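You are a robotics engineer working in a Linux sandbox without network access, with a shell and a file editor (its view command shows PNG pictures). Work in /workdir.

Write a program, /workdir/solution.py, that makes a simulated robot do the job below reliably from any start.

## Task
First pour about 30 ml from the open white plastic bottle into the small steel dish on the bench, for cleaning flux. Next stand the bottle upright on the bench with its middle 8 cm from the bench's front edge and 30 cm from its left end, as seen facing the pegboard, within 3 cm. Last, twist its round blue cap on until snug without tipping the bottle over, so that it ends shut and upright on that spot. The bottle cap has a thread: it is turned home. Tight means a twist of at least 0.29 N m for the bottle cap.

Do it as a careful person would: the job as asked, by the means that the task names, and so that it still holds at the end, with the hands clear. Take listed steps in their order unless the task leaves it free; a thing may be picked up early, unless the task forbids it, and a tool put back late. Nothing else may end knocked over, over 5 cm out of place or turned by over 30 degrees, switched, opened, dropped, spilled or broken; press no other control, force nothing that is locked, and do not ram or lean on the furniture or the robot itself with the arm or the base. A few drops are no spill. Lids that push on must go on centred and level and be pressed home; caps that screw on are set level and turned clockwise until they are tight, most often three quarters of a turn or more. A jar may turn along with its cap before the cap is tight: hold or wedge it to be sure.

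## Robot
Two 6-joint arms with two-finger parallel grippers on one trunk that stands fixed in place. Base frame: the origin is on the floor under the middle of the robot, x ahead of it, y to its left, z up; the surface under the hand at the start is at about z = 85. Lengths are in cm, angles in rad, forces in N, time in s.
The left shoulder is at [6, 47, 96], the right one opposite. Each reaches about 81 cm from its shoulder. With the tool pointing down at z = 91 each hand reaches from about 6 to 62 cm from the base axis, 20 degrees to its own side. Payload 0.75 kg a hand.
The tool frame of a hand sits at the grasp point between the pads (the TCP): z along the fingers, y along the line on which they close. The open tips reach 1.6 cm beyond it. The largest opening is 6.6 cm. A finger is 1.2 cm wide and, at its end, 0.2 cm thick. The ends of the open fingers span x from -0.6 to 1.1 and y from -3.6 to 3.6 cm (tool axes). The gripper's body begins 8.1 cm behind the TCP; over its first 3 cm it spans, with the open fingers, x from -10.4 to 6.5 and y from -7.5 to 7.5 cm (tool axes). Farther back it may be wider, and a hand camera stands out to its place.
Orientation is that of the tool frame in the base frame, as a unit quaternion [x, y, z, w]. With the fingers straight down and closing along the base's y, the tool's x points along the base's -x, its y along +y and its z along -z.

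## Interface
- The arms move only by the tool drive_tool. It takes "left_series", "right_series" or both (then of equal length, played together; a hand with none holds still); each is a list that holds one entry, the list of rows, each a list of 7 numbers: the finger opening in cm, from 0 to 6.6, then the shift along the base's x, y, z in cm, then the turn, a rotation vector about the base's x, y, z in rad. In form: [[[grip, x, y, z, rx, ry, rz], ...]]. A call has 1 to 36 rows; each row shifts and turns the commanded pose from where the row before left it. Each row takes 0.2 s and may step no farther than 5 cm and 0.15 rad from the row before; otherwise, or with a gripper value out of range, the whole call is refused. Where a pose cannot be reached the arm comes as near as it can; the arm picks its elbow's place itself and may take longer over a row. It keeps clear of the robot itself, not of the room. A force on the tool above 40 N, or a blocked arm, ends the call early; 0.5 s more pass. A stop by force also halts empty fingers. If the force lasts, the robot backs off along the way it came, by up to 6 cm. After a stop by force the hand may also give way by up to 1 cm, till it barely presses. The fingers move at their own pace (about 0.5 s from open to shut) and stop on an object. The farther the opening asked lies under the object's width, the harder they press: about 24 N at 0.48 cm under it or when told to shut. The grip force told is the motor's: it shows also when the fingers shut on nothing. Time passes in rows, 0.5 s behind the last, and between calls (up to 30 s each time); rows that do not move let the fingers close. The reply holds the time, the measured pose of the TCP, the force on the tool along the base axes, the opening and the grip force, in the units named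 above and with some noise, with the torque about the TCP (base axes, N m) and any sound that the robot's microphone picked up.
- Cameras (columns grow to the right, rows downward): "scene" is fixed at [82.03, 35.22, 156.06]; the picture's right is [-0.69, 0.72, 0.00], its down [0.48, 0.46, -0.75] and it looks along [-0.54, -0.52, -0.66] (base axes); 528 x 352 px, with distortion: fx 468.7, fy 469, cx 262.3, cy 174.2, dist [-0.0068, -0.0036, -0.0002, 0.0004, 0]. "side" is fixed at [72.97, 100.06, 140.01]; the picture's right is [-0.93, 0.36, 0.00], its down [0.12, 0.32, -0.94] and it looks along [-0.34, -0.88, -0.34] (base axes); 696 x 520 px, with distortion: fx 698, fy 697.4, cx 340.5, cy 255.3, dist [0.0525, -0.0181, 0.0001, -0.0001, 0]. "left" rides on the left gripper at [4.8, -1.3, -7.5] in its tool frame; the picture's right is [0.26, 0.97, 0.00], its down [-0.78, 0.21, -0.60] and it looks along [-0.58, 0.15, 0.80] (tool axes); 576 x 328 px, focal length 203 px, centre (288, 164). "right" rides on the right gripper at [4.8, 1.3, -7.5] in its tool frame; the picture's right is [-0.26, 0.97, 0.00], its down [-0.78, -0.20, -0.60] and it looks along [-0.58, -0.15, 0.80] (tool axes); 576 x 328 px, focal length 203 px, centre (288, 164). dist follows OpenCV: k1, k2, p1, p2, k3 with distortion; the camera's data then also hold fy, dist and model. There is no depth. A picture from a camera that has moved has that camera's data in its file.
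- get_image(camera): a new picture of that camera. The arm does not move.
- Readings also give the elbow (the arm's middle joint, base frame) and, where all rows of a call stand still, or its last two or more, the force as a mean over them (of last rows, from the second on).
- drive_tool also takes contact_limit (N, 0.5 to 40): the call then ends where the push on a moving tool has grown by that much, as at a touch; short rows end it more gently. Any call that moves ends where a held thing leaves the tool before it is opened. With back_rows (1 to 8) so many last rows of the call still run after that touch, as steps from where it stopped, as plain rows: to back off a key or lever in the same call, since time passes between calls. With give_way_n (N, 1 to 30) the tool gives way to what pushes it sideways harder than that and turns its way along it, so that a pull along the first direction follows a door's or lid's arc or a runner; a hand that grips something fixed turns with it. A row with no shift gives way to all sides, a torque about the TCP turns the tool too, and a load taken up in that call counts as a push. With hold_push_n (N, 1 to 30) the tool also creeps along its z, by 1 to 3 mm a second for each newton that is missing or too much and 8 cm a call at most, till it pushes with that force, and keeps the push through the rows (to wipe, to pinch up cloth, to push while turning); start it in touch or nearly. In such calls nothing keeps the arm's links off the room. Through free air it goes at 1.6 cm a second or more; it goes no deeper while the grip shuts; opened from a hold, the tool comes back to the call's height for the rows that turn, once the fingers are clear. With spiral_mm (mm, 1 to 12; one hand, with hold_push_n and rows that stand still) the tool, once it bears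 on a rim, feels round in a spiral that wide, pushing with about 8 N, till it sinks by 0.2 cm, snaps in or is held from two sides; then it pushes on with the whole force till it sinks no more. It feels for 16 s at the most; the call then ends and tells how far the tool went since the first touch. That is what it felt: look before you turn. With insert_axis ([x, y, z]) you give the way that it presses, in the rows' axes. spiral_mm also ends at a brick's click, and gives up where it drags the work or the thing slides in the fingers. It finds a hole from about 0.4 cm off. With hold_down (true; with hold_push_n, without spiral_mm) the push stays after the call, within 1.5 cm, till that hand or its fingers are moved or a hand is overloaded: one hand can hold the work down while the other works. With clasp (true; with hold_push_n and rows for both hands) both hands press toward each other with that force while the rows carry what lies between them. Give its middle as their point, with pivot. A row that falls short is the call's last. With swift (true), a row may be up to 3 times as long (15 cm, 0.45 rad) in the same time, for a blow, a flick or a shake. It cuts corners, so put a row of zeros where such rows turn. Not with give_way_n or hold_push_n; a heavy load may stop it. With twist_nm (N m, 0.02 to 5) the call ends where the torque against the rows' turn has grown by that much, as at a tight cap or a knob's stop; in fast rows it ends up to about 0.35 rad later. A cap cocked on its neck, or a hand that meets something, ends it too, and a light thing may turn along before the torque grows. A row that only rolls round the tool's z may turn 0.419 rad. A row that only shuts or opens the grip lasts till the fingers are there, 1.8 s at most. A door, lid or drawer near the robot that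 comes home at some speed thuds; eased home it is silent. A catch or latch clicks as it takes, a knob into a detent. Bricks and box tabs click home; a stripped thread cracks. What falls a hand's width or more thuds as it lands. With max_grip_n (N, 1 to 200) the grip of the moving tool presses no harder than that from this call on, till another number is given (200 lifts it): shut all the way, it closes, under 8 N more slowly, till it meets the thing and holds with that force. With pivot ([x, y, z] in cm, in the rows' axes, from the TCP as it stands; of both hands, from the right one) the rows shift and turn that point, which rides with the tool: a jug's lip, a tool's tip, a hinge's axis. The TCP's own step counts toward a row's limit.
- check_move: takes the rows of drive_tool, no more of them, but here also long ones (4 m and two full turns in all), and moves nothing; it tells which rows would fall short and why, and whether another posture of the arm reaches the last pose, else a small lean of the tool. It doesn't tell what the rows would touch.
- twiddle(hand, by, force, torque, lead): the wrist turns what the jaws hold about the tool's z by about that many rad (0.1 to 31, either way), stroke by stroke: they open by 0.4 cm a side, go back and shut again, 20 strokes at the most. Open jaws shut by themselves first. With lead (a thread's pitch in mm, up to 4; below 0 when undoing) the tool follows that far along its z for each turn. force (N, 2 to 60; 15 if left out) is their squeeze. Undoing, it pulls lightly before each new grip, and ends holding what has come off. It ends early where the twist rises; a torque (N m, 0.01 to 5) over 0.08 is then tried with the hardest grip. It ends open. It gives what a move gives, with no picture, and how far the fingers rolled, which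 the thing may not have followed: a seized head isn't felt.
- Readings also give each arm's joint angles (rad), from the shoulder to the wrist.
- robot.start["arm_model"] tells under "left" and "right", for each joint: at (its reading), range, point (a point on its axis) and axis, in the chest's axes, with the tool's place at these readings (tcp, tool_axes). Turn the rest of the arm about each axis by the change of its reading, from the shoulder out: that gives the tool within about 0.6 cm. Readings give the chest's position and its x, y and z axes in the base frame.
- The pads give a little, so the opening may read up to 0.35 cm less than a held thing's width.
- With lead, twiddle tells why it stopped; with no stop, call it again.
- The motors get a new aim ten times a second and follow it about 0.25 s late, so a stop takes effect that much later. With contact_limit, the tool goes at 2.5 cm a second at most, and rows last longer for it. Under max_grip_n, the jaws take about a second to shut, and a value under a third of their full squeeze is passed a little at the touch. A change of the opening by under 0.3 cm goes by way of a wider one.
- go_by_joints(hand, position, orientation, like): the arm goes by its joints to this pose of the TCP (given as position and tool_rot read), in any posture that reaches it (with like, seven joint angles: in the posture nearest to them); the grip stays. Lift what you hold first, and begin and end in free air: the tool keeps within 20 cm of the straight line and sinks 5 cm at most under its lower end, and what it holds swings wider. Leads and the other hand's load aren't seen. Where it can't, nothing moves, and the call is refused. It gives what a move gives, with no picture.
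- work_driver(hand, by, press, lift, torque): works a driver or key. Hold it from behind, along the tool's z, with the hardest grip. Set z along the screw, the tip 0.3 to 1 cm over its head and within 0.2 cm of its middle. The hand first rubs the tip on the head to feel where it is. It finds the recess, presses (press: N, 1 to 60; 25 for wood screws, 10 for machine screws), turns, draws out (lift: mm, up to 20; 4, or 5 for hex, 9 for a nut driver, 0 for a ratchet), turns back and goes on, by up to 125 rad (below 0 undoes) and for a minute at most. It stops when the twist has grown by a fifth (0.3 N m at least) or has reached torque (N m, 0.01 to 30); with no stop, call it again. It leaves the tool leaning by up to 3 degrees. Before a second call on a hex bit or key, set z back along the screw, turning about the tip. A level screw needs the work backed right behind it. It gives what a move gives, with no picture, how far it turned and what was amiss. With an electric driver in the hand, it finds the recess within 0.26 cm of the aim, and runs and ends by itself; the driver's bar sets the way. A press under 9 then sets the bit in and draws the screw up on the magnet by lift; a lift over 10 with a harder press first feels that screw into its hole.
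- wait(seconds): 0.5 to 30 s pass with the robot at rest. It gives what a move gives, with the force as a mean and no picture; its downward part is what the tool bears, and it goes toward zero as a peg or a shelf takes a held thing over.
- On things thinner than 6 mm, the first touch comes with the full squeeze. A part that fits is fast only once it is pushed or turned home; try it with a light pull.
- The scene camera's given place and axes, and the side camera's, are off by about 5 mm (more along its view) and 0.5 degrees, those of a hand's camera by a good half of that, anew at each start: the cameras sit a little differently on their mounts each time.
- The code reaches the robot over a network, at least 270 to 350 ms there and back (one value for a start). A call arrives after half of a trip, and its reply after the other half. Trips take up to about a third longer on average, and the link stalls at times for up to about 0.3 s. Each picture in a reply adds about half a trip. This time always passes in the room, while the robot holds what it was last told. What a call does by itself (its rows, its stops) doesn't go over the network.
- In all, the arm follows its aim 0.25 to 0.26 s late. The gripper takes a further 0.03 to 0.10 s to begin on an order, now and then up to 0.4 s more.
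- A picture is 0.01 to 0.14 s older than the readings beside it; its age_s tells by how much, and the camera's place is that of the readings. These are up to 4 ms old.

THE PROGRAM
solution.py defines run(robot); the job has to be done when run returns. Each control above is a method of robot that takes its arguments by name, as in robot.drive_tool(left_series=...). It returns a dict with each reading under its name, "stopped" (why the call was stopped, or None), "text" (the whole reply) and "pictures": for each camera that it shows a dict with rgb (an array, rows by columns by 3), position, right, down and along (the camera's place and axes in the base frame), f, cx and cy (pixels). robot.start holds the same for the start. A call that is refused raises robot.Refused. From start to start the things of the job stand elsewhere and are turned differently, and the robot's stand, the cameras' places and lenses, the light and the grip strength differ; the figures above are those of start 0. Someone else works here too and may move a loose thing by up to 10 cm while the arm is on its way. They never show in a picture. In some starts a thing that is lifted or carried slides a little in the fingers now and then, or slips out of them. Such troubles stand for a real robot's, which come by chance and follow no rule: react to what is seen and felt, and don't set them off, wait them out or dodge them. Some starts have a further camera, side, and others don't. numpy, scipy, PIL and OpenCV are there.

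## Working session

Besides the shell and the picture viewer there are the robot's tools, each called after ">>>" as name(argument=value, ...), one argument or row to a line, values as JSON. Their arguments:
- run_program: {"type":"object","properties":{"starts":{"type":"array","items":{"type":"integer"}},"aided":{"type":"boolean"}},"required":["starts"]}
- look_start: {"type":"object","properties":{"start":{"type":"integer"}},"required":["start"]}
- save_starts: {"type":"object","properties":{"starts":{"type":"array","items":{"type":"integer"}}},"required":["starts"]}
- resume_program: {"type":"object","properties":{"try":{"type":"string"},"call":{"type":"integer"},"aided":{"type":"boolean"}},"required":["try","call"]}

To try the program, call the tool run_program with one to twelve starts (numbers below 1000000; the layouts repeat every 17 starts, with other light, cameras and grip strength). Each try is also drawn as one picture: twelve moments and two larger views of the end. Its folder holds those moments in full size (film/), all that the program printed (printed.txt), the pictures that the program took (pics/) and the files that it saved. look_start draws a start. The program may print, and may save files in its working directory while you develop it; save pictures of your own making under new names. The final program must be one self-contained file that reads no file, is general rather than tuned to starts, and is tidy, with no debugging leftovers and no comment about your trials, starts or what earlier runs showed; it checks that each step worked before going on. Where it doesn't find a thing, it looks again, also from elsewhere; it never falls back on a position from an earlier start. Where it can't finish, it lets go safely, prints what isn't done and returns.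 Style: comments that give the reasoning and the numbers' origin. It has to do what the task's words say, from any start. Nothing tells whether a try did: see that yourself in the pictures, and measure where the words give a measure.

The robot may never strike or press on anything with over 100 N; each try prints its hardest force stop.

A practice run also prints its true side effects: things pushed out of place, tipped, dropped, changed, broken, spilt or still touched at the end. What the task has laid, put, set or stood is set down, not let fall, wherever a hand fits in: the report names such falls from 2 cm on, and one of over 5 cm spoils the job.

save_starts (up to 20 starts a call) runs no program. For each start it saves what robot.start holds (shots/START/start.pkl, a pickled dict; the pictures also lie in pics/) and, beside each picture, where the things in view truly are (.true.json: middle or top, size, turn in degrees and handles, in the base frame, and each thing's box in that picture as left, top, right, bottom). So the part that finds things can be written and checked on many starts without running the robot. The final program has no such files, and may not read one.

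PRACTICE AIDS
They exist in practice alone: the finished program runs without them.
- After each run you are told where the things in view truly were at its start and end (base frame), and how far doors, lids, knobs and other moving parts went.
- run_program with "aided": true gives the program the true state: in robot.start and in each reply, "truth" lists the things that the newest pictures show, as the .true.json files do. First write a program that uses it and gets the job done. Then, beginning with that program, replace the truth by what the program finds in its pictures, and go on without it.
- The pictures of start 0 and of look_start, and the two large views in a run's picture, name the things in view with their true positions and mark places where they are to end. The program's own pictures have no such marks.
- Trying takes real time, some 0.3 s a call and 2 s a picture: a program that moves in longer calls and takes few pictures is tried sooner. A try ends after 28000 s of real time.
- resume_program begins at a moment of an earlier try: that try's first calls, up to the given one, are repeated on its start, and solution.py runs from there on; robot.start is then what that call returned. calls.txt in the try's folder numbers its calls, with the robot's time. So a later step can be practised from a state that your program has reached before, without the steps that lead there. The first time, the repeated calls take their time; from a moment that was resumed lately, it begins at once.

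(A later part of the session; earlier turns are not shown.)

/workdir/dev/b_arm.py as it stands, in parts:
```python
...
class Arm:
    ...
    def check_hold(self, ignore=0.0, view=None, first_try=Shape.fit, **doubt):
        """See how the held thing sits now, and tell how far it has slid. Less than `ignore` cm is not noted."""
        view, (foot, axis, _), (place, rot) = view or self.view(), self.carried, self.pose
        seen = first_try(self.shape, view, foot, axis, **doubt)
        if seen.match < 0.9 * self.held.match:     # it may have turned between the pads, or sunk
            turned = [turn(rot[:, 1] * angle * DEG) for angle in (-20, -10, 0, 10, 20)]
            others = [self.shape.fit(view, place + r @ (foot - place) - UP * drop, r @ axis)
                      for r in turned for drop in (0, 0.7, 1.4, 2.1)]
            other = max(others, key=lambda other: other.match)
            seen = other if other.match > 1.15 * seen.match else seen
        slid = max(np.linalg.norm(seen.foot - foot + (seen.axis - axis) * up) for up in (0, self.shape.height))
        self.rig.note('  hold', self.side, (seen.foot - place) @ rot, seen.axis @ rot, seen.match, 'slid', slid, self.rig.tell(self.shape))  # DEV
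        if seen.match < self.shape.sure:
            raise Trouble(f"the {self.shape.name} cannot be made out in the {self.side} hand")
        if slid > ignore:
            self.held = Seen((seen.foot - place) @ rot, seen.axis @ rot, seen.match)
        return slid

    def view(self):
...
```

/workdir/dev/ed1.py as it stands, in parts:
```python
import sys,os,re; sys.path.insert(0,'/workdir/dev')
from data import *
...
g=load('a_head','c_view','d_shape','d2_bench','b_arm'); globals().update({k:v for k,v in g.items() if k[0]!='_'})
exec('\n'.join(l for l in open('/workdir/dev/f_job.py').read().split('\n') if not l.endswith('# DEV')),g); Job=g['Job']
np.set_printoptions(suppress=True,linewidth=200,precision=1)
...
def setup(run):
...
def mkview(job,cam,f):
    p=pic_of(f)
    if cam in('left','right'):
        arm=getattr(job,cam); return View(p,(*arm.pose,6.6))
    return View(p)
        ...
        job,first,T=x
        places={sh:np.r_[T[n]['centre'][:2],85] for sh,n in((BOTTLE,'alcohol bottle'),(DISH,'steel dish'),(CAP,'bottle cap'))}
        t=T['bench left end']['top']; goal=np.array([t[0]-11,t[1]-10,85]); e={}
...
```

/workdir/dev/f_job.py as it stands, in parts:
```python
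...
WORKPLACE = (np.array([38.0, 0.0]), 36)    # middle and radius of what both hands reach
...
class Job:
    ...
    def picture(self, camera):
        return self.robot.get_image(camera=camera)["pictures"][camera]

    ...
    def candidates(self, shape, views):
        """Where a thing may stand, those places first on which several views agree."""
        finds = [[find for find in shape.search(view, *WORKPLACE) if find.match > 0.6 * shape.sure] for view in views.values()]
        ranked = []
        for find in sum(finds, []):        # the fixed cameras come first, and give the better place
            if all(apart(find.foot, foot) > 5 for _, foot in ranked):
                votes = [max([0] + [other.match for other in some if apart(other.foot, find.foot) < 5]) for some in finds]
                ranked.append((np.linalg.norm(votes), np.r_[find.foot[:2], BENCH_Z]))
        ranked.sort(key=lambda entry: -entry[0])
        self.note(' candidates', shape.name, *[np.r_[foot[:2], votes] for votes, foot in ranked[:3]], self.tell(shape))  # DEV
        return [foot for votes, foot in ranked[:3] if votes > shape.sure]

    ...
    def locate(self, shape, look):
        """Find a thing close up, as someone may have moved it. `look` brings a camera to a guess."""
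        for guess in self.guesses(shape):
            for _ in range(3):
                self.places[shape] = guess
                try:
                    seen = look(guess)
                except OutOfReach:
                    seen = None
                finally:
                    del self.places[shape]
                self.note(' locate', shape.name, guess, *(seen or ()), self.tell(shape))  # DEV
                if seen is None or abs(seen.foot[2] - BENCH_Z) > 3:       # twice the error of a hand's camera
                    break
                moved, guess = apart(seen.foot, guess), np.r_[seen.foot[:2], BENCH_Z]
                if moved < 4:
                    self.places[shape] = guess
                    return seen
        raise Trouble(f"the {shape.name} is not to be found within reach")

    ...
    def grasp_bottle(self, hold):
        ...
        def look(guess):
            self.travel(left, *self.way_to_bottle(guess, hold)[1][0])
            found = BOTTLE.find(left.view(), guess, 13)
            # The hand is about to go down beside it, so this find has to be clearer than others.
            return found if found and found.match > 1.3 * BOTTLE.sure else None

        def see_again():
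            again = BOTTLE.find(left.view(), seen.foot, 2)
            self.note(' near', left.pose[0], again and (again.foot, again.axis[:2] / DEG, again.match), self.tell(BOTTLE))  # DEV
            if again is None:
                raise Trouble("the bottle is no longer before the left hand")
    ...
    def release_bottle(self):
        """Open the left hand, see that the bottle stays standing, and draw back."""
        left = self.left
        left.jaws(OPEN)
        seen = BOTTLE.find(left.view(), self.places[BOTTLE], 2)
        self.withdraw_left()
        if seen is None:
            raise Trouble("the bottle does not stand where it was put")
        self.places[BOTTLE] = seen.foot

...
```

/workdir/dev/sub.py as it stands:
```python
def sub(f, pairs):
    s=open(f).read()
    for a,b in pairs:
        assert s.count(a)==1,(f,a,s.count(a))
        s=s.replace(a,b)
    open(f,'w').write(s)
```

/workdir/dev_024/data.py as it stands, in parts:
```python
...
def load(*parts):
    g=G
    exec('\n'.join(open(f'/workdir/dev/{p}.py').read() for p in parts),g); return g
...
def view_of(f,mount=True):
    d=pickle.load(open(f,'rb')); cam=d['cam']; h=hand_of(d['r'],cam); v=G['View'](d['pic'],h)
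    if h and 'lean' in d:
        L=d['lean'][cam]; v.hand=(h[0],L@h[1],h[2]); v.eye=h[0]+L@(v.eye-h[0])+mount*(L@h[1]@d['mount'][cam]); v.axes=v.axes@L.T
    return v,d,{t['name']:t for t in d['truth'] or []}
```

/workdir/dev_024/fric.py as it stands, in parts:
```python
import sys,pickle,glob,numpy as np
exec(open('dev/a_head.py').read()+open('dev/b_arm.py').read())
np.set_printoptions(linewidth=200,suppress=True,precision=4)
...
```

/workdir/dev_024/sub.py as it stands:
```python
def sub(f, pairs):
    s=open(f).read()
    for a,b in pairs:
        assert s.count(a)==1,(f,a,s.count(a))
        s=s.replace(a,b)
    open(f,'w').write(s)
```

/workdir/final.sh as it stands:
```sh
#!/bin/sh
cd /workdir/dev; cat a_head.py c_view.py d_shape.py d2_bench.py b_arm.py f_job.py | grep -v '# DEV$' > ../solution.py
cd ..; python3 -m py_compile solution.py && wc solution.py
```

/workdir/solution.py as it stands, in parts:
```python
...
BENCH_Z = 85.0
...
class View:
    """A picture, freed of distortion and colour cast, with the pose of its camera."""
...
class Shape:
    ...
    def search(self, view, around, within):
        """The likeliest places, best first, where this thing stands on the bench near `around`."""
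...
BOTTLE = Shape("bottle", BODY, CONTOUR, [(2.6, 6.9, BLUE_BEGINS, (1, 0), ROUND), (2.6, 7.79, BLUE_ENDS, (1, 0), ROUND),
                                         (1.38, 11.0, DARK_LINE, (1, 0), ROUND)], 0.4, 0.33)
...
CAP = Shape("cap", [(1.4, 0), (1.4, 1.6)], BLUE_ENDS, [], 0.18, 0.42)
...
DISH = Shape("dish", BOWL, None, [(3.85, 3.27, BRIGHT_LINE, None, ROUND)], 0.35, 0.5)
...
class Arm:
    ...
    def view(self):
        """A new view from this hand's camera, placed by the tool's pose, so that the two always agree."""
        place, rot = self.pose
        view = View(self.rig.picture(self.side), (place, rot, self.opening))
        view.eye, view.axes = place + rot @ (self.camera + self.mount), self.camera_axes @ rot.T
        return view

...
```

```bash
cd /workdir; cat > dev/vote2.py <<'E'
import pickle,numpy as np
R=pickle.load(open('/tmp/vote.pkl','rb'))
SURE=dict(bottle=.33,dish=.5,cap=.42)
ap=lambda a,b:np.hypot(a[0]-b[0],a[1]-b[1])
def rank(e,name,cams,rule):
    finds=[[f for f in e['finds'][c] if f[2]>.6*SURE[name]] for c in cams if c in e['finds']]
    out=[]
    for f in sum(finds,[]):
        if all(ap(f[0],p)>5 for _,p,_ in out):
            v=np.array([max([0]+[o[2] for o in s if ap(o[0],f[0])<5]) for s in finds])
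            out.append((rule(v),f[0],v))
    return sorted(out,key=lambda x:-x[0])
rules={'n2':lambda v:np.linalg.norm(v),'n3':lambda v:np.linalg.norm(v,3),'n4':lambda v:np.linalg.norm(v,4),'n6':lambda v:np.linalg.norm(v,6),'max':max}
for cams in(['scene','side','left','right'],['scene','left','right']):
  for name in SURE:
    for rn,rule in rules.items():
        m=[]
        for run,r in R.items():
            e=r[name]; o=rank(e,name,cams,rule)
            t=max([0]+[s for s,p,v in o if ap(p,e['true'])<4]); f=max([.01]+[s for s,p,v in o if ap(p,e['true'])>=4])
            m.append((t/f,run[5:].replace('start','')))
        m.sort(); print(len(cams),name,rn,'bad',sum(x<1 for x,_ in m),' '.join('%.2f(%s)'%x for x in m[:6]),'med %.2f'%m[len(m)//2][0])
print(sum('side' in r['bottle']['finds'] for r in R.values()),len(R))
e=R['runs/046_start613']['bottle']
for s,p,v in rank(e,'bottle',['scene','left','right'],rules['n2'])[:3]: print(round(s,2),p.round(1),v.round(2))
E
python3 dev/vote2.py
```

```text
4 bottle n2 bad 1 0.92(046_613) 1.08(044_604) 1.09(024_104) 1.10(043_502) 1.15(045_604) 1.19(037_322) med 1.92
4 bottle n3 bad 1 0.92(046_613) 1.04(024_104) 1.08(044_604) 1.10(043_502) 1.11(037_322) 1.13(042_509) med 1.78
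4 bottle n4 bad 1 0.92(046_613) 1.02(024_104) 1.07(037_322) 1.08(044_604) 1.09(042_509) 1.10(043_502) med 1.72
4 bottle n6 bad 1 0.92(046_613) 1.00(024_104) 1.03(037_322) 1.05(042_509) 1.07(045_608) 1.08(044_604) med 1.63
4 bottle max bad 2 0.92(046_613) 0.99(045_608) 1.00(024_104) 1.00(037_322) 1.00(042_509) 1.03(035_304) med 1.55
4 dish n2 bad 0 1.12(037_322) 1.18(043_101) 1.18(044_101) 1.26(038_411) 1.26(046_501) 1.27(035_302) med 2.17
4 dish n3 bad 0 1.13(046_501) 1.16(045_501) 1.18(043_101) 1.18(044_101) 1.18(043_501) 1.20(037_322) med 1.88
4 dish n4 bad 0 1.08(046_501) 1.11(045_501) 1.12(043_501) 1.16(046_613) 1.18(043_101) 1.18(044_101) med 1.75
4 dish n6 bad 0 1.05(046_501) 1.06(045_501) 1.07(043_501) 1.10(046_613) 1.18(043_101) 1.18(025_204) med 1.62
4 dish max bad 0 1.02(046_501) 1.04(043_501) 1.04(045_501) 1.07(046_613) 1.09(024_106) 1.09(042_500) med 1.53
4 cap n2 bad 1 0.94(025_220) 1.01(043_301) 1.02(039_422) 1.02(045_301) 1.02(044_301) 1.05(042_509) med 1.47
4 cap n3 bad 1 0.94(025_220) 1.07(042_509) 1.08(044_101) 1.09(043_101) 1.09(035_307) 1.10(043_301) med 1.39
4 cap n4 bad 1 0.93(025_220) 1.03(044_101) 1.03(043_101) 1.08(042_509) 1.08(024_101) 1.10(035_307) med 1.34
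4 cap n6 bad 3 0.92(025_220) 0.98(044_101) 0.98(043_101) 1.04(024_101) 1.06(024_111) 1.09(042_509) med 1.29
4 cap max bad 4 0.88(025_220) 0.91(024_101) 0.93(044_101) 0.94(043_101) 1.02(024_111) 1.03(035_307) med 1.21
3 bottle n2 bad 11 0.72(025_212) 0.85(035_309) 0.91(024_111) 0.92(046_613) 0.93(042_504) 0.94(034_225) med 1.42
3 bottle n3 bad 7 0.78(025_212) 0.85(035_309) 0.92(046_613) 0.93(042_504) 0.97(039_422) 1.00(024_103) med 1.39
3 bottle n4 bad 8 0.81(025_212) 0.85(035_309) 0.92(046_613) 0.93(042_504) 0.94(039_422) 0.98(024_107) med 1.36
3 bottle n6 bad 8 0.83(025_212) 0.85(035_309) 0.91(039_422) 0.92(046_613) 0.93(024_107) 0.93(042_504) med 1.34
3 bottle max bad 9 0.84(025_212) 0.85(035_309) 0.88(024_107) 0.90(039_422) 0.92(046_613) 0.93(042_504) med 1.31
3 dish n2 bad 3 0.00(038_411) 0.95(025_220) 0.99(037_322) 1.09(024_101) 1.14(025_204) 1.17(042_505) med 1.85
3 dish n3 bad 2 0.00(038_411) 0.95(025_220) 1.09(024_101) 1.11(037_322) 1.13(046_501) 1.14(025_204) med 1.67
3 dish n4 bad 2 0.00(038_411) 0.95(025_220) 1.08(046_501) 1.09(024_101) 1.10(042_501) 1.11(045_501) med 1.60
3 dish n6 bad 2 0.00(038_411) 0.95(025_220) 1.05(046_501) 1.05(042_501) 1.06(045_501) 1.07(043_501) med 1.57
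3 dish max bad 2 0.00(038_411) 0.95(025_220) 1.02(042_501) 1.02(046_501) 1.04(043_501) 1.04(045_501) med 1.49
3 cap n2 bad 1 0.98(037_322) 1.01(043_301) 1.02(035_301) 1.02(045_301) 1.02(044_301) 1.04(036_301) med 1.35
3 cap n3 bad 1 0.95(037_322) 1.06(025_220) 1.08(044_101) 1.09(038_407) 1.09(043_101) 1.10(042_509) med 1.32
3 cap n4 bad 1 0.92(037_322) 1.00(025_220) 1.03(044_101) 1.03(038_407) 1.03(043_101) 1.05(042_511) med 1.30
3 cap n6 bad 5 0.90(037_322) 0.95(025_220) 0.97(038_407) 0.98(044_101) 0.98(043_101) 1.00(024_101) med 1.26
3 cap max bad 6 0.86(037_322) 0.88(025_220) 0.90(038_407) 0.91(024_101) 0.93(044_101) 0.94(043_101) med 1.22
96 120
0.52 [28.1 24.2 80.3] [0.   0.52 0.  ]
0.48 [41.7  2.6 85.1] [0.48 0.   0.  ]
0.34 [ 66.9 -19.7  89.5] [0.   0.   0.34]
```

```bash
cd /workdir; python3 dev/lv2.py 047_start700 "28.8,20.5" 097,139,143,147,152,156 >/dev/null; cp /tmp/a.png /tmp/a1.png; python3 dev/lv2.py 047_start703 "27.5,5.8" 076,109,113,118,122,127 > /dev/null; python3 -c "
import cv2,numpy as np
cv2.imwrite('/tmp/a.png',np.vstack([cv2.imread('/tmp/a1.png'),cv2.imread('/tmp/a.png')]))"
cat > dev/vote3.py <<'E'
import pickle,numpy as np
R=pickle.load(open('/tmp/vote.pkl','rb'))
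SURE=dict(bottle=.33,dish=.5,cap=.42)
ap=lambda a,b:np.hypot(a[0]-b[0],a[1]-b[1])
for name in SURE:
  for cams in(('scene','side'),('left','right')):
    T=[];F=[]
    for run,r in R.items():
        e=r[name]
        for c in cams:
            fs=e['finds'].get(c,[]); got=False
            for f in fs:
                if f[2]<.8*SURE[name]: continue
                x=(f[0][2]-85,np.degrees(np.arccos(min(1,f[1][2]))),f[2])
                if ap(f[0],e['true'])<4:
                    if not got: T.append(x)
                    got=True
                else: F.append(x)
    for lab,v in(('T',T),('F',F)):
        if v: print(name,cams[0],lab,len(v),'dz',np.percentile(np.array(v)[:,0],[0,2,10,50,90,98,100]).round(1),'lean',np.percentile(np.array(v)[:,1],[10,50,90,98,100]).round(1),'m',np.percentile(np.array(v)[:,2],[10,50,90,100]).round(2))
def rank(e,name,cams,rule,w):
    finds=[[(f[0],f[1],f[2]*w(f,c)) for f in e['finds'][c] if f[2]>.6*SURE[name]] for c in cams if c in e['finds']]
    out=[]
    for f in sum(finds,[]):
        if all(ap(f[0],p)>5 for _,p,_ in out):
            v=np.array([max([0]+[o[2] for o in s if ap(o[0],f[0])<5]) for s in finds])
            out.append((rule(v),f[0],v))
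    return sorted(out,key=lambda x:-x[0])
W={'1':lambda f,c:1,'cut3':lambda f,c:abs(f[0][2]-85)<3,'cut4':lambda f,c:abs(f[0][2]-85)<4,'soft6':lambda f,c:1/(1+((f[0][2]-85)/6)**2),'soft4':lambda f,c:1/(1+((f[0][2]-85)/4)**2)}
for cams in(['scene','side','left','right'],['scene','left','right']):
  for name in SURE:
    for wn,w in W.items():
        m=[]
        for run,r in R.items():
            e=r[name]; o=rank(e,name,cams,np.linalg.norm,w)
            t=max([0]+[s for s,p,v in o if ap(p,e['true'])<4]); f=max([.01]+[s for s,p,v in o if ap(p,e['true'])>=4])
            m.append((t/f,run[5:].replace('start','')))
        m.sort(); print(len(cams),name,wn,'bad',sum(x<1 for x,_ in m),' '.join('%.2f(%s)'%x for x in m[:5]),'med %.2f'%m[len(m)//2][0])
E
python3 dev/vote3.py
```

```text
bottle scene T 215 dz [-0.4 -0.3 -0.1  0.   0.3  0.5  0.8] lean [0.  0.  0.1 0.1 0.1] m [0.46 0.58 0.66 0.7 ]
bottle scene F 137 dz [-0.2 -0.2 -0.1 -0.   0.1  0.2  0.3] lean [0. 0. 0. 0. 0.] m [0.27 0.29 0.34 0.43]
bottle left T 48 dz [-1.7 -1.2 -0.9  0.7  1.7  1.9  2. ] lean [1.2 2.5 4.2 5.7 5.8] m [0.33 0.44 0.52 0.62]
bottle left F 936 dz [-10.4  -8.8  -3.7   2.5   6.2   7.6   8.9] lean [ 1.3  3.3  6.6  9.  12.8] m [0.27 0.31 0.38 0.54]
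dish scene T 212 dz [-0.4 -0.3 -0.2 -0.   0.2  0.4  0.4] lean [0.  0.  0.  0.1 0.1] m [0.52 0.7  0.88 0.91]
dish scene F 34 dz [-0.  -0.  -0.   0.   0.   0.1  0.1] lean [0. 0. 0. 0. 0.] m [0.41 0.43 0.48 0.54]
dish left T 88 dz [-4.4 -3.1 -2.1 -0.1  0.8  1.1  1.4] lean [1.  3.7 6.  7.7 8.1] m [0.44 0.62 0.72 0.91]
dish left F 375 dz [-10.6  -8.4  -6.    1.7   5.9   7.5   9.5] lean [ 1.2  2.9  4.9  6.7 10.1] m [0.41 0.45 0.53 0.73]
cap scene T 208 dz [-0.5 -0.3 -0.2 -0.1 -0.  -0.  -0. ] lean [0. 0. 0. 0. 0.] m [0.52 0.79 0.82 0.84]
cap scene F 405 dz [-0.1 -0.1 -0.   0.   0.   0.1  0.2] lean [0. 0. 0. 0. 0.] m [0.36 0.46 0.55 0.61]
cap left T 119 dz [-6.6 -5.4 -3.3 -0.4  0.4  0.9  1.8] lean [ 4.   9.5 12.  13.4 13.7] m [0.73 0.9  0.93 0.94]
cap left F 604 dz [-11.3 -10.9  -9.8  -1.5   3.4   5.1   8.8] lean [1.1 3.2 5.5 6.8 9. ] m [0.37 0.53 0.76 0.82]
4 bottle 1 bad 1 0.92(046_613) 1.08(044_604) 1.09(024_104) 1.10(043_502) 1.15(045_604) med 1.92
4 bottle cut3 bad 0 1.08(044_604) 1.09(024_104) 1.15(045_604) 1.19(037_322) 1.22(042_509) med 2.11
4 bottle cut4 bad 0 1.08(044_604) 1.09(024_104) 1.15(045_604) 1.19(037_322) 1.22(042_509) med 2.02
4 bottle soft6 bad 0 1.09(024_104) 1.19(037_322) 1.22(042_509) 1.23(044_604) 1.25(046_501) med 2.20
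4 bottle soft4 bad 0 1.10(024_104) 1.19(037_322) 1.23(042_509) 1.26(046_501) 1.32(043_502) med 2.35
4 dish 1 bad 0 1.12(037_322) 1.18(043_101) 1.18(044_101) 1.26(038_411) 1.26(046_501) med 2.17
4 dish cut3 bad 0 1.16(037_322) 1.18(043_101) 1.18(044_101) 1.26(038_411) 1.27(035_302) med 2.20
4 dish cut4 bad 0 1.16(037_322) 1.18(043_101) 1.18(044_101) 1.26(038_411) 1.26(046_501) med 2.17
4 dish soft6 bad 0 1.24(037_322) 1.25(043_101) 1.25(044_101) 1.26(038_411) 1.27(035_302) med 2.42
4 dish soft4 bad 0 1.25(038_411) 1.27(035_302) 1.29(037_322) 1.30(043_101) 1.30(044_101) med 2.60
4 cap 1 bad 1 0.94(025_220) 1.01(043_301) 1.02(039_422) 1.02(045_301) 1.02(044_301) med 1.47
4 cap cut3 bad 5 0.83(035_307) 0.85(034_230) 0.91(025_205) 0.94(025_220) 0.97(024_111) med 1.51
4 cap cut4 bad 2 0.83(035_307) 0.94(025_220) 1.01(043_301) 1.02(039_422) 1.02(045_301) med 1.46
4 cap soft6 bad 2 0.96(035_307) 0.98(034_230) 1.03(025_220) 1.11(039_422) 1.11(042_509) med 1.52
4 cap soft4 bad 2 0.90(035_307) 0.92(034_230) 1.11(025_220) 1.13(044_101) 1.13(024_111) med 1.56
3 bottle 1 bad 11 0.72(025_212) 0.85(035_309) 0.91(024_111) 0.92(046_613) 0.93(042_504) med 1.42
3 bottle cut3 bad 3 0.78(025_212) 0.85(035_309) 0.93(042_504) 1.03(024_108) 1.06(042_511) med 1.52
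3 bottle cut4 bad 4 0.78(025_212) 0.85(035_309) 0.93(042_504) 0.97(025_207) 1.00(024_105) med 1.50
3 bottle soft6 bad 2 0.82(025_212) 0.93(035_309) 1.03(024_108) 1.05(042_504) 1.10(025_207) med 1.57
3 bottle soft4 bad 1 0.86(025_212) 1.02(035_309) 1.04(024_108) 1.14(024_107) 1.19(025_207) med 1.64
3 dish 1 bad 3 0.00(038_411) 0.95(025_220) 0.99(037_322) 1.09(024_101) 1.14(025_204) med 1.85
3 dish cut3 bad 1 0.00(038_411) 1.04(037_322) 1.08(025_220) 1.14(025_204) 1.17(042_505) med 1.98
3 dish cut4 bad 2 0.00(038_411) 0.95(025_220) 1.04(037_322) 1.14(025_204) 1.17(042_505) med 1.87
3 dish soft6 bad 1 0.00(038_411) 1.13(037_322) 1.21(025_220) 1.25(043_101) 1.25(044_101) med 2.10
3 dish soft4 bad 1 0.00(038_411) 1.21(037_322) 1.30(043_101) 1.30(044_101) 1.31(039_422) med 2.28
3 cap 1 bad 1 0.98(037_322) 1.01(043_301) 1.02(035_301) 1.02(045_301) 1.02(044_301) med 1.35
3 cap cut3 bad 7 0.68(042_511) 0.73(024_111) 0.84(035_307) 0.90(034_222) 0.90(040_341) med 1.39
3 cap cut4 bad 3 0.68(042_511) 0.84(035_307) 0.98(037_322) 1.01(043_301) 1.02(035_301) med 1.35
3 cap soft6 bad 1 1.00(035_307) 1.02(042_511) 1.02(037_322) 1.04(024_111) 1.13(039_422) med 1.43
3 cap soft4 bad 3 0.92(024_111) 0.93(035_307) 0.94(042_511) 1.10(039_422) 1.12(037_322) med 1.48
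```

View /tmp/a.png

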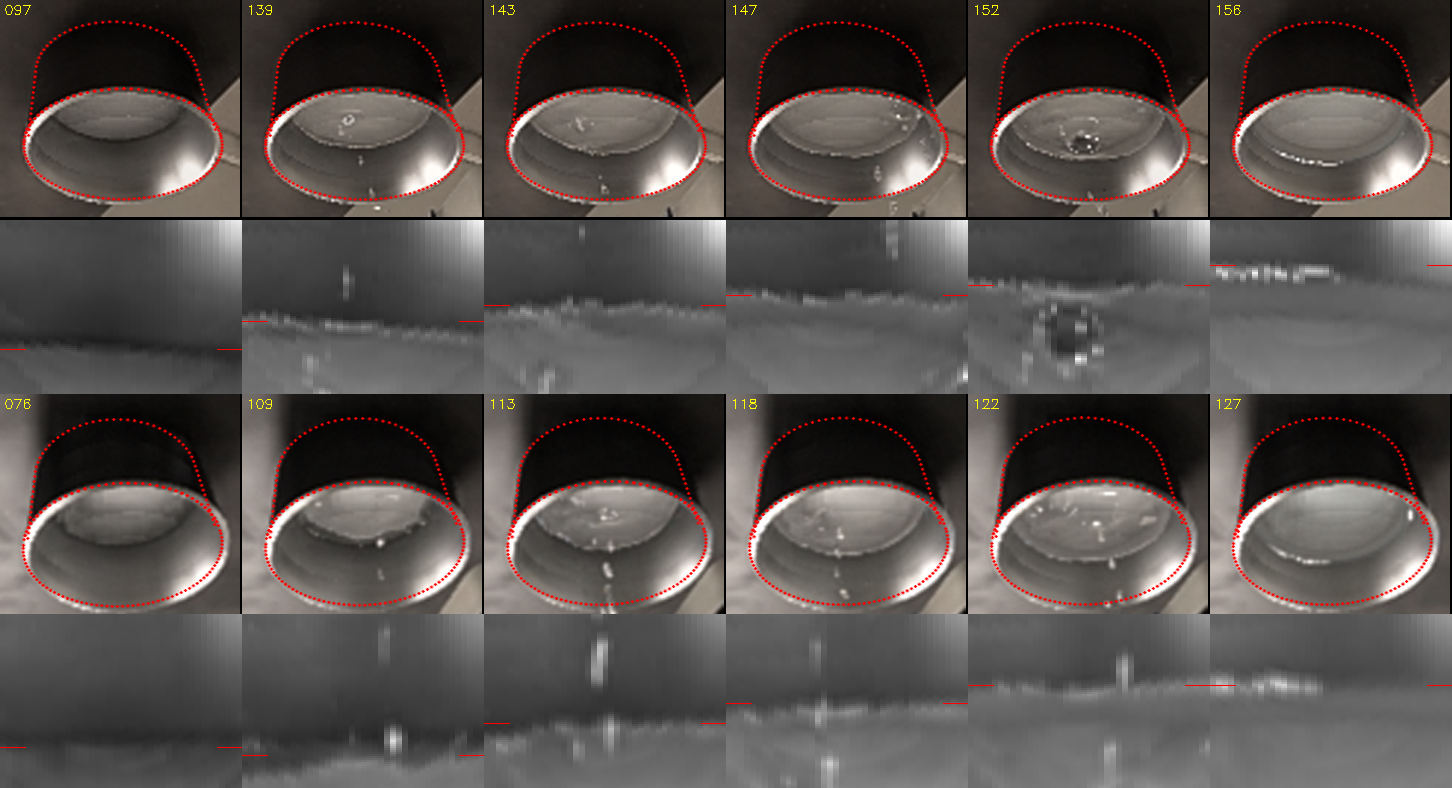

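```bash
cd /workdir; mkdir -p dev/bak047; cp dev/{a_head,c_view,d_shape,d2_bench,b_arm,f_job}.py dev/bak047/; cat runs/0{3,4}*/printed.txt | grep -v "^Done\|^faked" | sort | uniq -c | sort -rn | head -20; cat >> dev/vote3.py <<'E'
for run,name in(('runs/038_start411','dish'),('runs/025_start212','bottle'),('runs/035_start309','bottle'),('runs/035_start307','cap')):
    e=R[run][name]; print(run,e['true'],list(e['finds']))
    for s,p,v in rank(e,name,['scene','left','right'],np.linalg.norm,W['soft6'])[:3]: print('  ',round(s,2),p.round(1),v.round(2))
for name in SURE:
    v=[max([0]+[s for s,p,v in rank(r[name],name,['scene','left','right'],np.linalg.norm,W['soft6']) if ap(p,r[name]['true'])<4]) for r in R.values()]
    print(name,np.sort(v)[:8].round(2))
E
python3 dev/vote3.py | tail -19
```

```text
      8 Starting afresh: the bottle slides in the left hand
      6 Starting afresh: the cap does not go onto the neck
      6 Starting afresh: the bottle is not to be found within reach
      3 Starting afresh: the bottle's neck is not to be seen under the cap
      3 Starting afresh: the bottle left the left hand
      2 the bottle slides in the left hand
      2 estimate 36.2
      2 estimate 32.1
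      2 estimate 27.1
      2 Starting afresh: the dish holds only -1 ml
      2 Not done: pouring 30 ml into the dish; standing the bottle on its spot; twisting the cap tight
      1 spot [35.5151475  -9.28458409 85.        ] {'scene': array([35.5151475 , -9.28458409, 85.        ])} sightings [('scene', [35.5, -9.3]), ('left', [34.6, -9.3])]
      1 spot [29.77324825  0.57410206 85.        ] {'scene': array([29.83475421, -0.11764007, 85.        ])} sightings [('left', [29.8, 0.6]), ('scene', [29.8, -0.1]), ('left', [31.0, -0.6])]
      1 spot [1.1 0.1] ['scene'] after 6 s
      1 spot [-0.4 -0.1] ['scene'] after 42 s
      1 spot [-0.3  1.4] ['scene'] after 6 s
      1 spot [-0.1  1. ] ['scene'] after 7 s
      1 spot [-0.1  0.3] ['scene'] after 44 s
      1 spot [ 29.30328411 -10.22080971  85.        ] {'scene': array([ 29.30328411, -10.22080971,  85.        ])} sightings [('scene', [29.3, -10.2]), ('left', [30.0, -9.7])]
      1 spot [ 1.  -0.2] ['scene'] after 6 s
runs/038_start411 [28.8 20.5] ['left', 'right', 'scene', 'side']
   0.47 [60.5  3.1 85. ] [0.47 0.   0.  ]
   0.36 [ 60.7 -11.6  85.5] [0.   0.   0.36]
   0.36 [29.3 27.7 88.1] [0.   0.36 0.  ]
runs/025_start212 [31.2  5.2] ['left', 'right', 'scene', 'side']
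   0.41 [ 62.4 -16.7  85. ] [0.28 0.   0.3 ]
   0.39 [27.1 16.6 85. ] [0.24 0.31 0.  ]
   0.34 [30.8  4.4 85. ] [0.34 0.   0.  ]
runs/035_start309 [37.6  8.4] ['left', 'right', 'scene', 'side']
   0.39 [26.3 26.2 83.3] [0.   0.39 0.  ]
   0.36 [38.1  7.5 85.1] [0.36 0.   0.  ]
   0.32 [31.8 21.8 85. ] [0.24 0.21 0.  ]
runs/035_start307 [ 35. -15.] ['left', 'right', 'scene', 'side']
   0.97 [ 63.3 -21.6  85. ] [0.56 0.   0.79]
   0.96 [ 34.  -15.3  84.9] [0.82 0.   0.51]
   0.23 [76.7 -0.1 79.5] [0.   0.23 0.  ]
bottle [0.34 0.36 0.37 0.39 0.41 0.41 0.41 0.41]
dish [0.   0.52 0.6  0.61 0.61 0.62 0.63 0.63]
cap [0.72 0.75 0.79 0.8  0.82 0.83 0.84 0.84]
```

```bash
cd /workdir; grep -H " locate " runs/0{2,3,4}*/notes.txt | sed 's/, /,/g' | python3 -c "
import sys,re,numpy as np
import collections
D=collections.defaultdict(list)
for l in sys.stdin:
    t=re.sub(r'<.*','',l).split()
    if len(t)>=9:
        try: D[t[4]].append((round(eval(t[6])[2]-85,2),float(t[8]),t[0][5:17]))
        except Exception: pass
for k,v in D.items():
    v.sort(); print(k,len(v),v[:4],v[-4:]); v.sort(key=lambda x:x[1]); print('   ',v[:7])
"
```

```text
bottle 179 [(-3.89, 0.37, '045_start501'), (-0.82, 0.52, '045_start608'), (-0.8, 0.57, '034_start223'), (-0.77, 0.5, '046_start614')] [(1.09, 0.44, '024_start105'), (1.14, 0.33, '045_start501'), (1.26, 0.56, '025_start212'), (3.81, 0.47, '046_start612')]
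    [(1.14, 0.33, '045_start501'), (-3.89, 0.37, '045_start501'), (1.09, 0.44, '024_start105'), (0.18, 0.47, '045_start606'), (0.59, 0.47, '046_start501'), (3.81, 0.47, '046_start612'), (0.17, 0.48, '020_start1/n')]
dish 76 [(-2.28, 0.54, '023_start6/n'), (-1.52, 0.67, '034_start227'), (-1.27, 0.71, '040_start343'), (-1.24, 0.46, '045_start605')] [(1.01, 0.72, '037_start320'), (1.05, 0.74, '034_start229'), (1.08, 0.73, '025_start218'), (1.15, 0.71, '022_start11/')]
    [(-1.24, 0.46, '045_start605'), (-2.28, 0.54, '023_start6/n'), (-0.41, 0.55, '045_start606'), (-0.88, 0.58, '020_start3/n'), (-1.15, 0.6, '022_start6/n'), (-0.66, 0.6, '040_start341'), (-0.51, 0.65, '024_start108')]
cap 127 [(-0.49, 0.95, '022_start7/n'), (-0.47, 0.93, '025_start212'), (-0.46, 0.95, '022_start7/n'), (-0.45, 0.95, '022_start7/n')] [(1.22, 0.9, '025_start218'), (1.4, 0.94, '025_start219'), (1.41, 0.95, '025_start219'), (1.46, 0.9, '025_start218')]
    [(0.15, 0.89, '045_start301'), (0.24, 0.89, '037_start336'), (0.89, 0.89, '024_start104'), (1.22, 0.9, '025_start218'), (1.46, 0.9, '025_start218'), (-0.15, 0.91, '024_start107'), (-0.2, 0.92, '024_start107')]
```

```bash
cd /workdir; ./nt.sh 046_start612 "candidates bottle|locate" 170; python3 - <<'E'
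import sys; sys.path.insert(0,'dev')
from sub import sub
sub('dev/f_job.py',[
("""            found = BOTTLE.find(left.view(), guess, 13)
            # The hand is about to go down beside it, so this find has to be clearer than others.
            return found if found and found.match > 1.3 * BOTTLE.sure else None
""","""            found = BOTTLE.find(left.view(), guess, 13)
            # The hand is about to go down beside it. So it must stand on the bench, within twice the
            # camera's error, and a faint find needs a second camera's word.
            if found is None or abs(found.foot[2] - BENCH_Z) > 3:
                return None
            confirmed = (BOTTLE.find(View(self.picture(name)), found.foot, 4.5) for name in self.fixed)
            return found if found.match > 1.3 * BOTTLE.sure or any(confirmed) else None
"""),
("""                if seen is None or abs(seen.foot[2] - BENCH_Z) > 3:       # twice the error of a hand's camera
""","""                if seen is None:
"""),
("""        finds = [[find for find in shape.search(view, *WORKPLACE) if find.match > 0.6 * shape.sure] for view in views.values()]
        ranked = []
""","""        # Look-alikes on the floor or on shelves fit best with the foot off the bench; 6 cm halves the vote.
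        finds = [[find._replace(match=find.match / (1 + ((find.foot[2] - BENCH_Z) / 6) ** 2))
                  for find in shape.search(view, *WORKPLACE) if find.match > 0.6 * shape.sure] for view in views.values()]
        ranked = []
"""),
])
E
./final.sh; diff dev/final_047.txt solution.py; cat > /tmp/t1.py <<'E'
import sys; sys.path.insert(0,'/workdir/dev')
from ed1 import *
for run,p,sc,guess in(('045_start501','p003_left','p004_scene',[38.93,2.13,85]),('046_start501','p007_left','p008_scene',[30.48,5.21,85])):
    v,d,T=view_of(glob.glob(f'runs/{run}/{p}*')[0]); f=BOTTLE.find(v,np.array(guess),13)
    s=view_of(glob.glob(f'runs/{run}/{sc}*')[0])[0]
    print(run,f,'scene says',BOTTLE.find(s,f.foot,4.5), any(BOTTLE.find(s,f.foot,4.5) for _ in 'a'))
for run in('046_start613','042_start504'):
    job,first,T=setup('runs/'+run)
    views={c:mkview(job,c,first[c]) for c in('scene','left','right')}
    print(run,T['alcohol bottle']['centre'],[job.candidates(sh,views)[:1] for sh in(BOTTLE,DISH,CAP)])
E
python3 /tmp/t1.py
```

```text
6 c7 p2  candidates bottle [48.21,-4.67,0.72] [58.21,-19.41,0.43] [28.72,25.58,0.4] <b [48.3,-4.0,91.4] t0 y78>
47 c12 p3  locate bottle [56.46,-9.38,85.0] [64.08,-13.18,88.81] [0.01,0.06,1.0] 0.47 <b [48.3,-4.0,91.4] t0 y78>
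58 c19 p6  candidates bottle [48.21,-4.67,0.64] [52.8,-19.4,0.4] [27.75,24.01,0.36] <b [48.3,-4.0,91.4] t0 y78>
75 c22 p7  locate bottle [48.21,-4.67,85.0] [48.14,-2.29,84.99] [-0.02,-0.05,1.0] 0.63 <b [48.3,-4.0,91.4] t0 y78>
115 c44 p14  locate bottle [48.57,-2.91,84.98] [47.62,-3.02,84.95] [0.04,-0.01,1.0] 0.63 <b [48.4,-4.1,91.4] t0 y82>
 1563 10513 81819 solution.py
857c857,859
<         finds = [[find for find in shape.search(view, *WORKPLACE) if find.match > 0.6 * shape.sure] for view in views.values()]
---
>         # Look-alikes on the floor or on shelves fit best with the foot off the bench; 6 cm halves the vote.
>         finds = [[find._replace(match=find.match / (1 + ((find.foot[2] - BENCH_Z) / 6) ** 2))
>                   for find in shape.search(view, *WORKPLACE) if find.match > 0.6 * shape.sure] for view in views.values()]
919c921
<                 if seen is None or abs(seen.foot[2] - BENCH_Z) > 3:       # twice the error of a hand's camera
---
>                 if seen is None:
992,993c994,999
<             # The hand is about to go down beside it, so this find has to be clearer than others.
<             return found if found and found.match > 1.3 * BOTTLE.sure else None
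---
>             # The hand is about to go down beside it. So it must stand on the bench, within twice the
>             # camera's error, and a faint find needs a second camera's word.
>             if found is None or abs(found.foot[2] - BENCH_Z) > 3:
>                 return None
>             confirmed = (BOTTLE.find(View(self.picture(name)), found.foot, 4.5) for name in self.fixed)
>             return found if found.match > 1.3 * BOTTLE.sure or any(confirmed) else None
045_start501 Seen(foot=array([40.9,  3. , 81.1]), axis=array([-0.1,  0. ,  1. ]), match=0.3694103215269027) scene says None False
046_start501 Seen(foot=array([31.7,  4.7, 85.6]), axis=array([-0.,  0.,  1.]), match=0.4703765443857828) scene says Seen(foot=array([30.5,  5.2, 85.2]), axis=array([0., 0., 1.]), match=0.47127320343196977) True
046_start613 [41.1, 3.0, 91.4] [[array([41.7,  2.6, 85. ])], [array([42.9, 19.9, 85. ])], [array([ 35.4, -15.4,  85. ])]]
042_start504 [41.5, 4.6, 91.4] [[array([41.8,  5.6, 85. ])], [array([30.2, 19.2, 85. ])], [array([ 30.2, -14.3,  85. ])]]
```

```bash
cd /workdir; grep -n "check_hold" solution.py; python3 -m pyflakes solution.py 2>&1 | head; python3 - <<'E'
import ast,re
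s=open('/workdir/solution.py').read(); t=ast.parse(s)
names=set()
for n in ast.walk(t):
    if isinstance(n,(ast.FunctionDef,ast.ClassDef)): names.add(n.name)
    if isinstance(n,ast.Name) and isinstance(n.ctx,ast.Store): names.add(n.id)
    if isinstance(n,ast.Attribute) and isinstance(n.ctx,ast.Store): names.add(n.attr)
    if isinstance(n,ast.arg): names.add(n.arg)
print([k for k in names if len(re.findall(r'\b'+k+r'\b',s))<2])
print(max(len(l) for l in s.splitlines()), sum(len(l)>130 for l in s.splitlines()))
E
grep -n -i "trial\|earlier run\|start [0-9]\|practice\|debug\|open(\|pickle\|truth" solution.py; grep -n -B3 "^# -----.* arms" solution.py
```

```text
720:        self.check_hold(lean=1.5 * DEG)
722:    def check_hold(self, ignore=0.0, view=None, first_try=Shape.fit, **doubt):
953:                arm.check_hold(ignore=0.15)
1069:        left.check_hold()
1155:            left.check_hold(ignore=0.3)
1180:                left.check_hold(ignore=0.5)
1216:            left.check_hold(ignore=0.15)
1359:        right.check_hold(view=view, first_try=Shape.pull, shift=0.05, lean=0.5 * DEG, reach=0.25)     # it seldom slides
1397:                right.check_hold()
python3.13: No module named pyflakes
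[]
131 1
437-def volume(dry, level):
438-    """The ml between two heights of the edge, which overstates them by a tenth (gauged by volume)."""
439-    return 0.9 * np.pi * inner_radius((dry + level) / 2) ** 2 * (level - dry)
440:# ---------------------------------------------------------------- arms
```

```bash
cd /workdir; python3 - <<'E'
import sys; sys.path.insert(0,'dev')
from sub import sub
sub('dev/b_arm.py',[
('''"""See how the held thing sits now, and tell how far it has slid. Less than `ignore` cm is not noted."""''','''"""See how the held thing sits now. A slide of less than `ignore` cm is not noted."""'''),
("""seen.axis @ rot, seen.match)
        return slid
""","""seen.axis @ rot, seen.match)
"""),
])
s=open('dev/b_arm.py').read()
if not s.startswith('\n'): open('dev/b_arm.py','w').write('\n\n'+s)
E
./final.sh; awk 'length>130{print FILENAME": "FNR": "$0}' solution.py; grep -n "DEV\|note(\|tell(\|\.tag" solution.py; cp solution.py dev/final_048.txt; python3 -c "import solution; print(solution.run)"
```

```text
 1564 10507 81782 solution.py
solution.py: 1161:             if seen.match < 0.5 * BOTTLE.sure or angle_between(seen.axis, carried.axis) > 12 * DEG:     # the hands hide half of it
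<function run at 0x7ff80eb59800>
```

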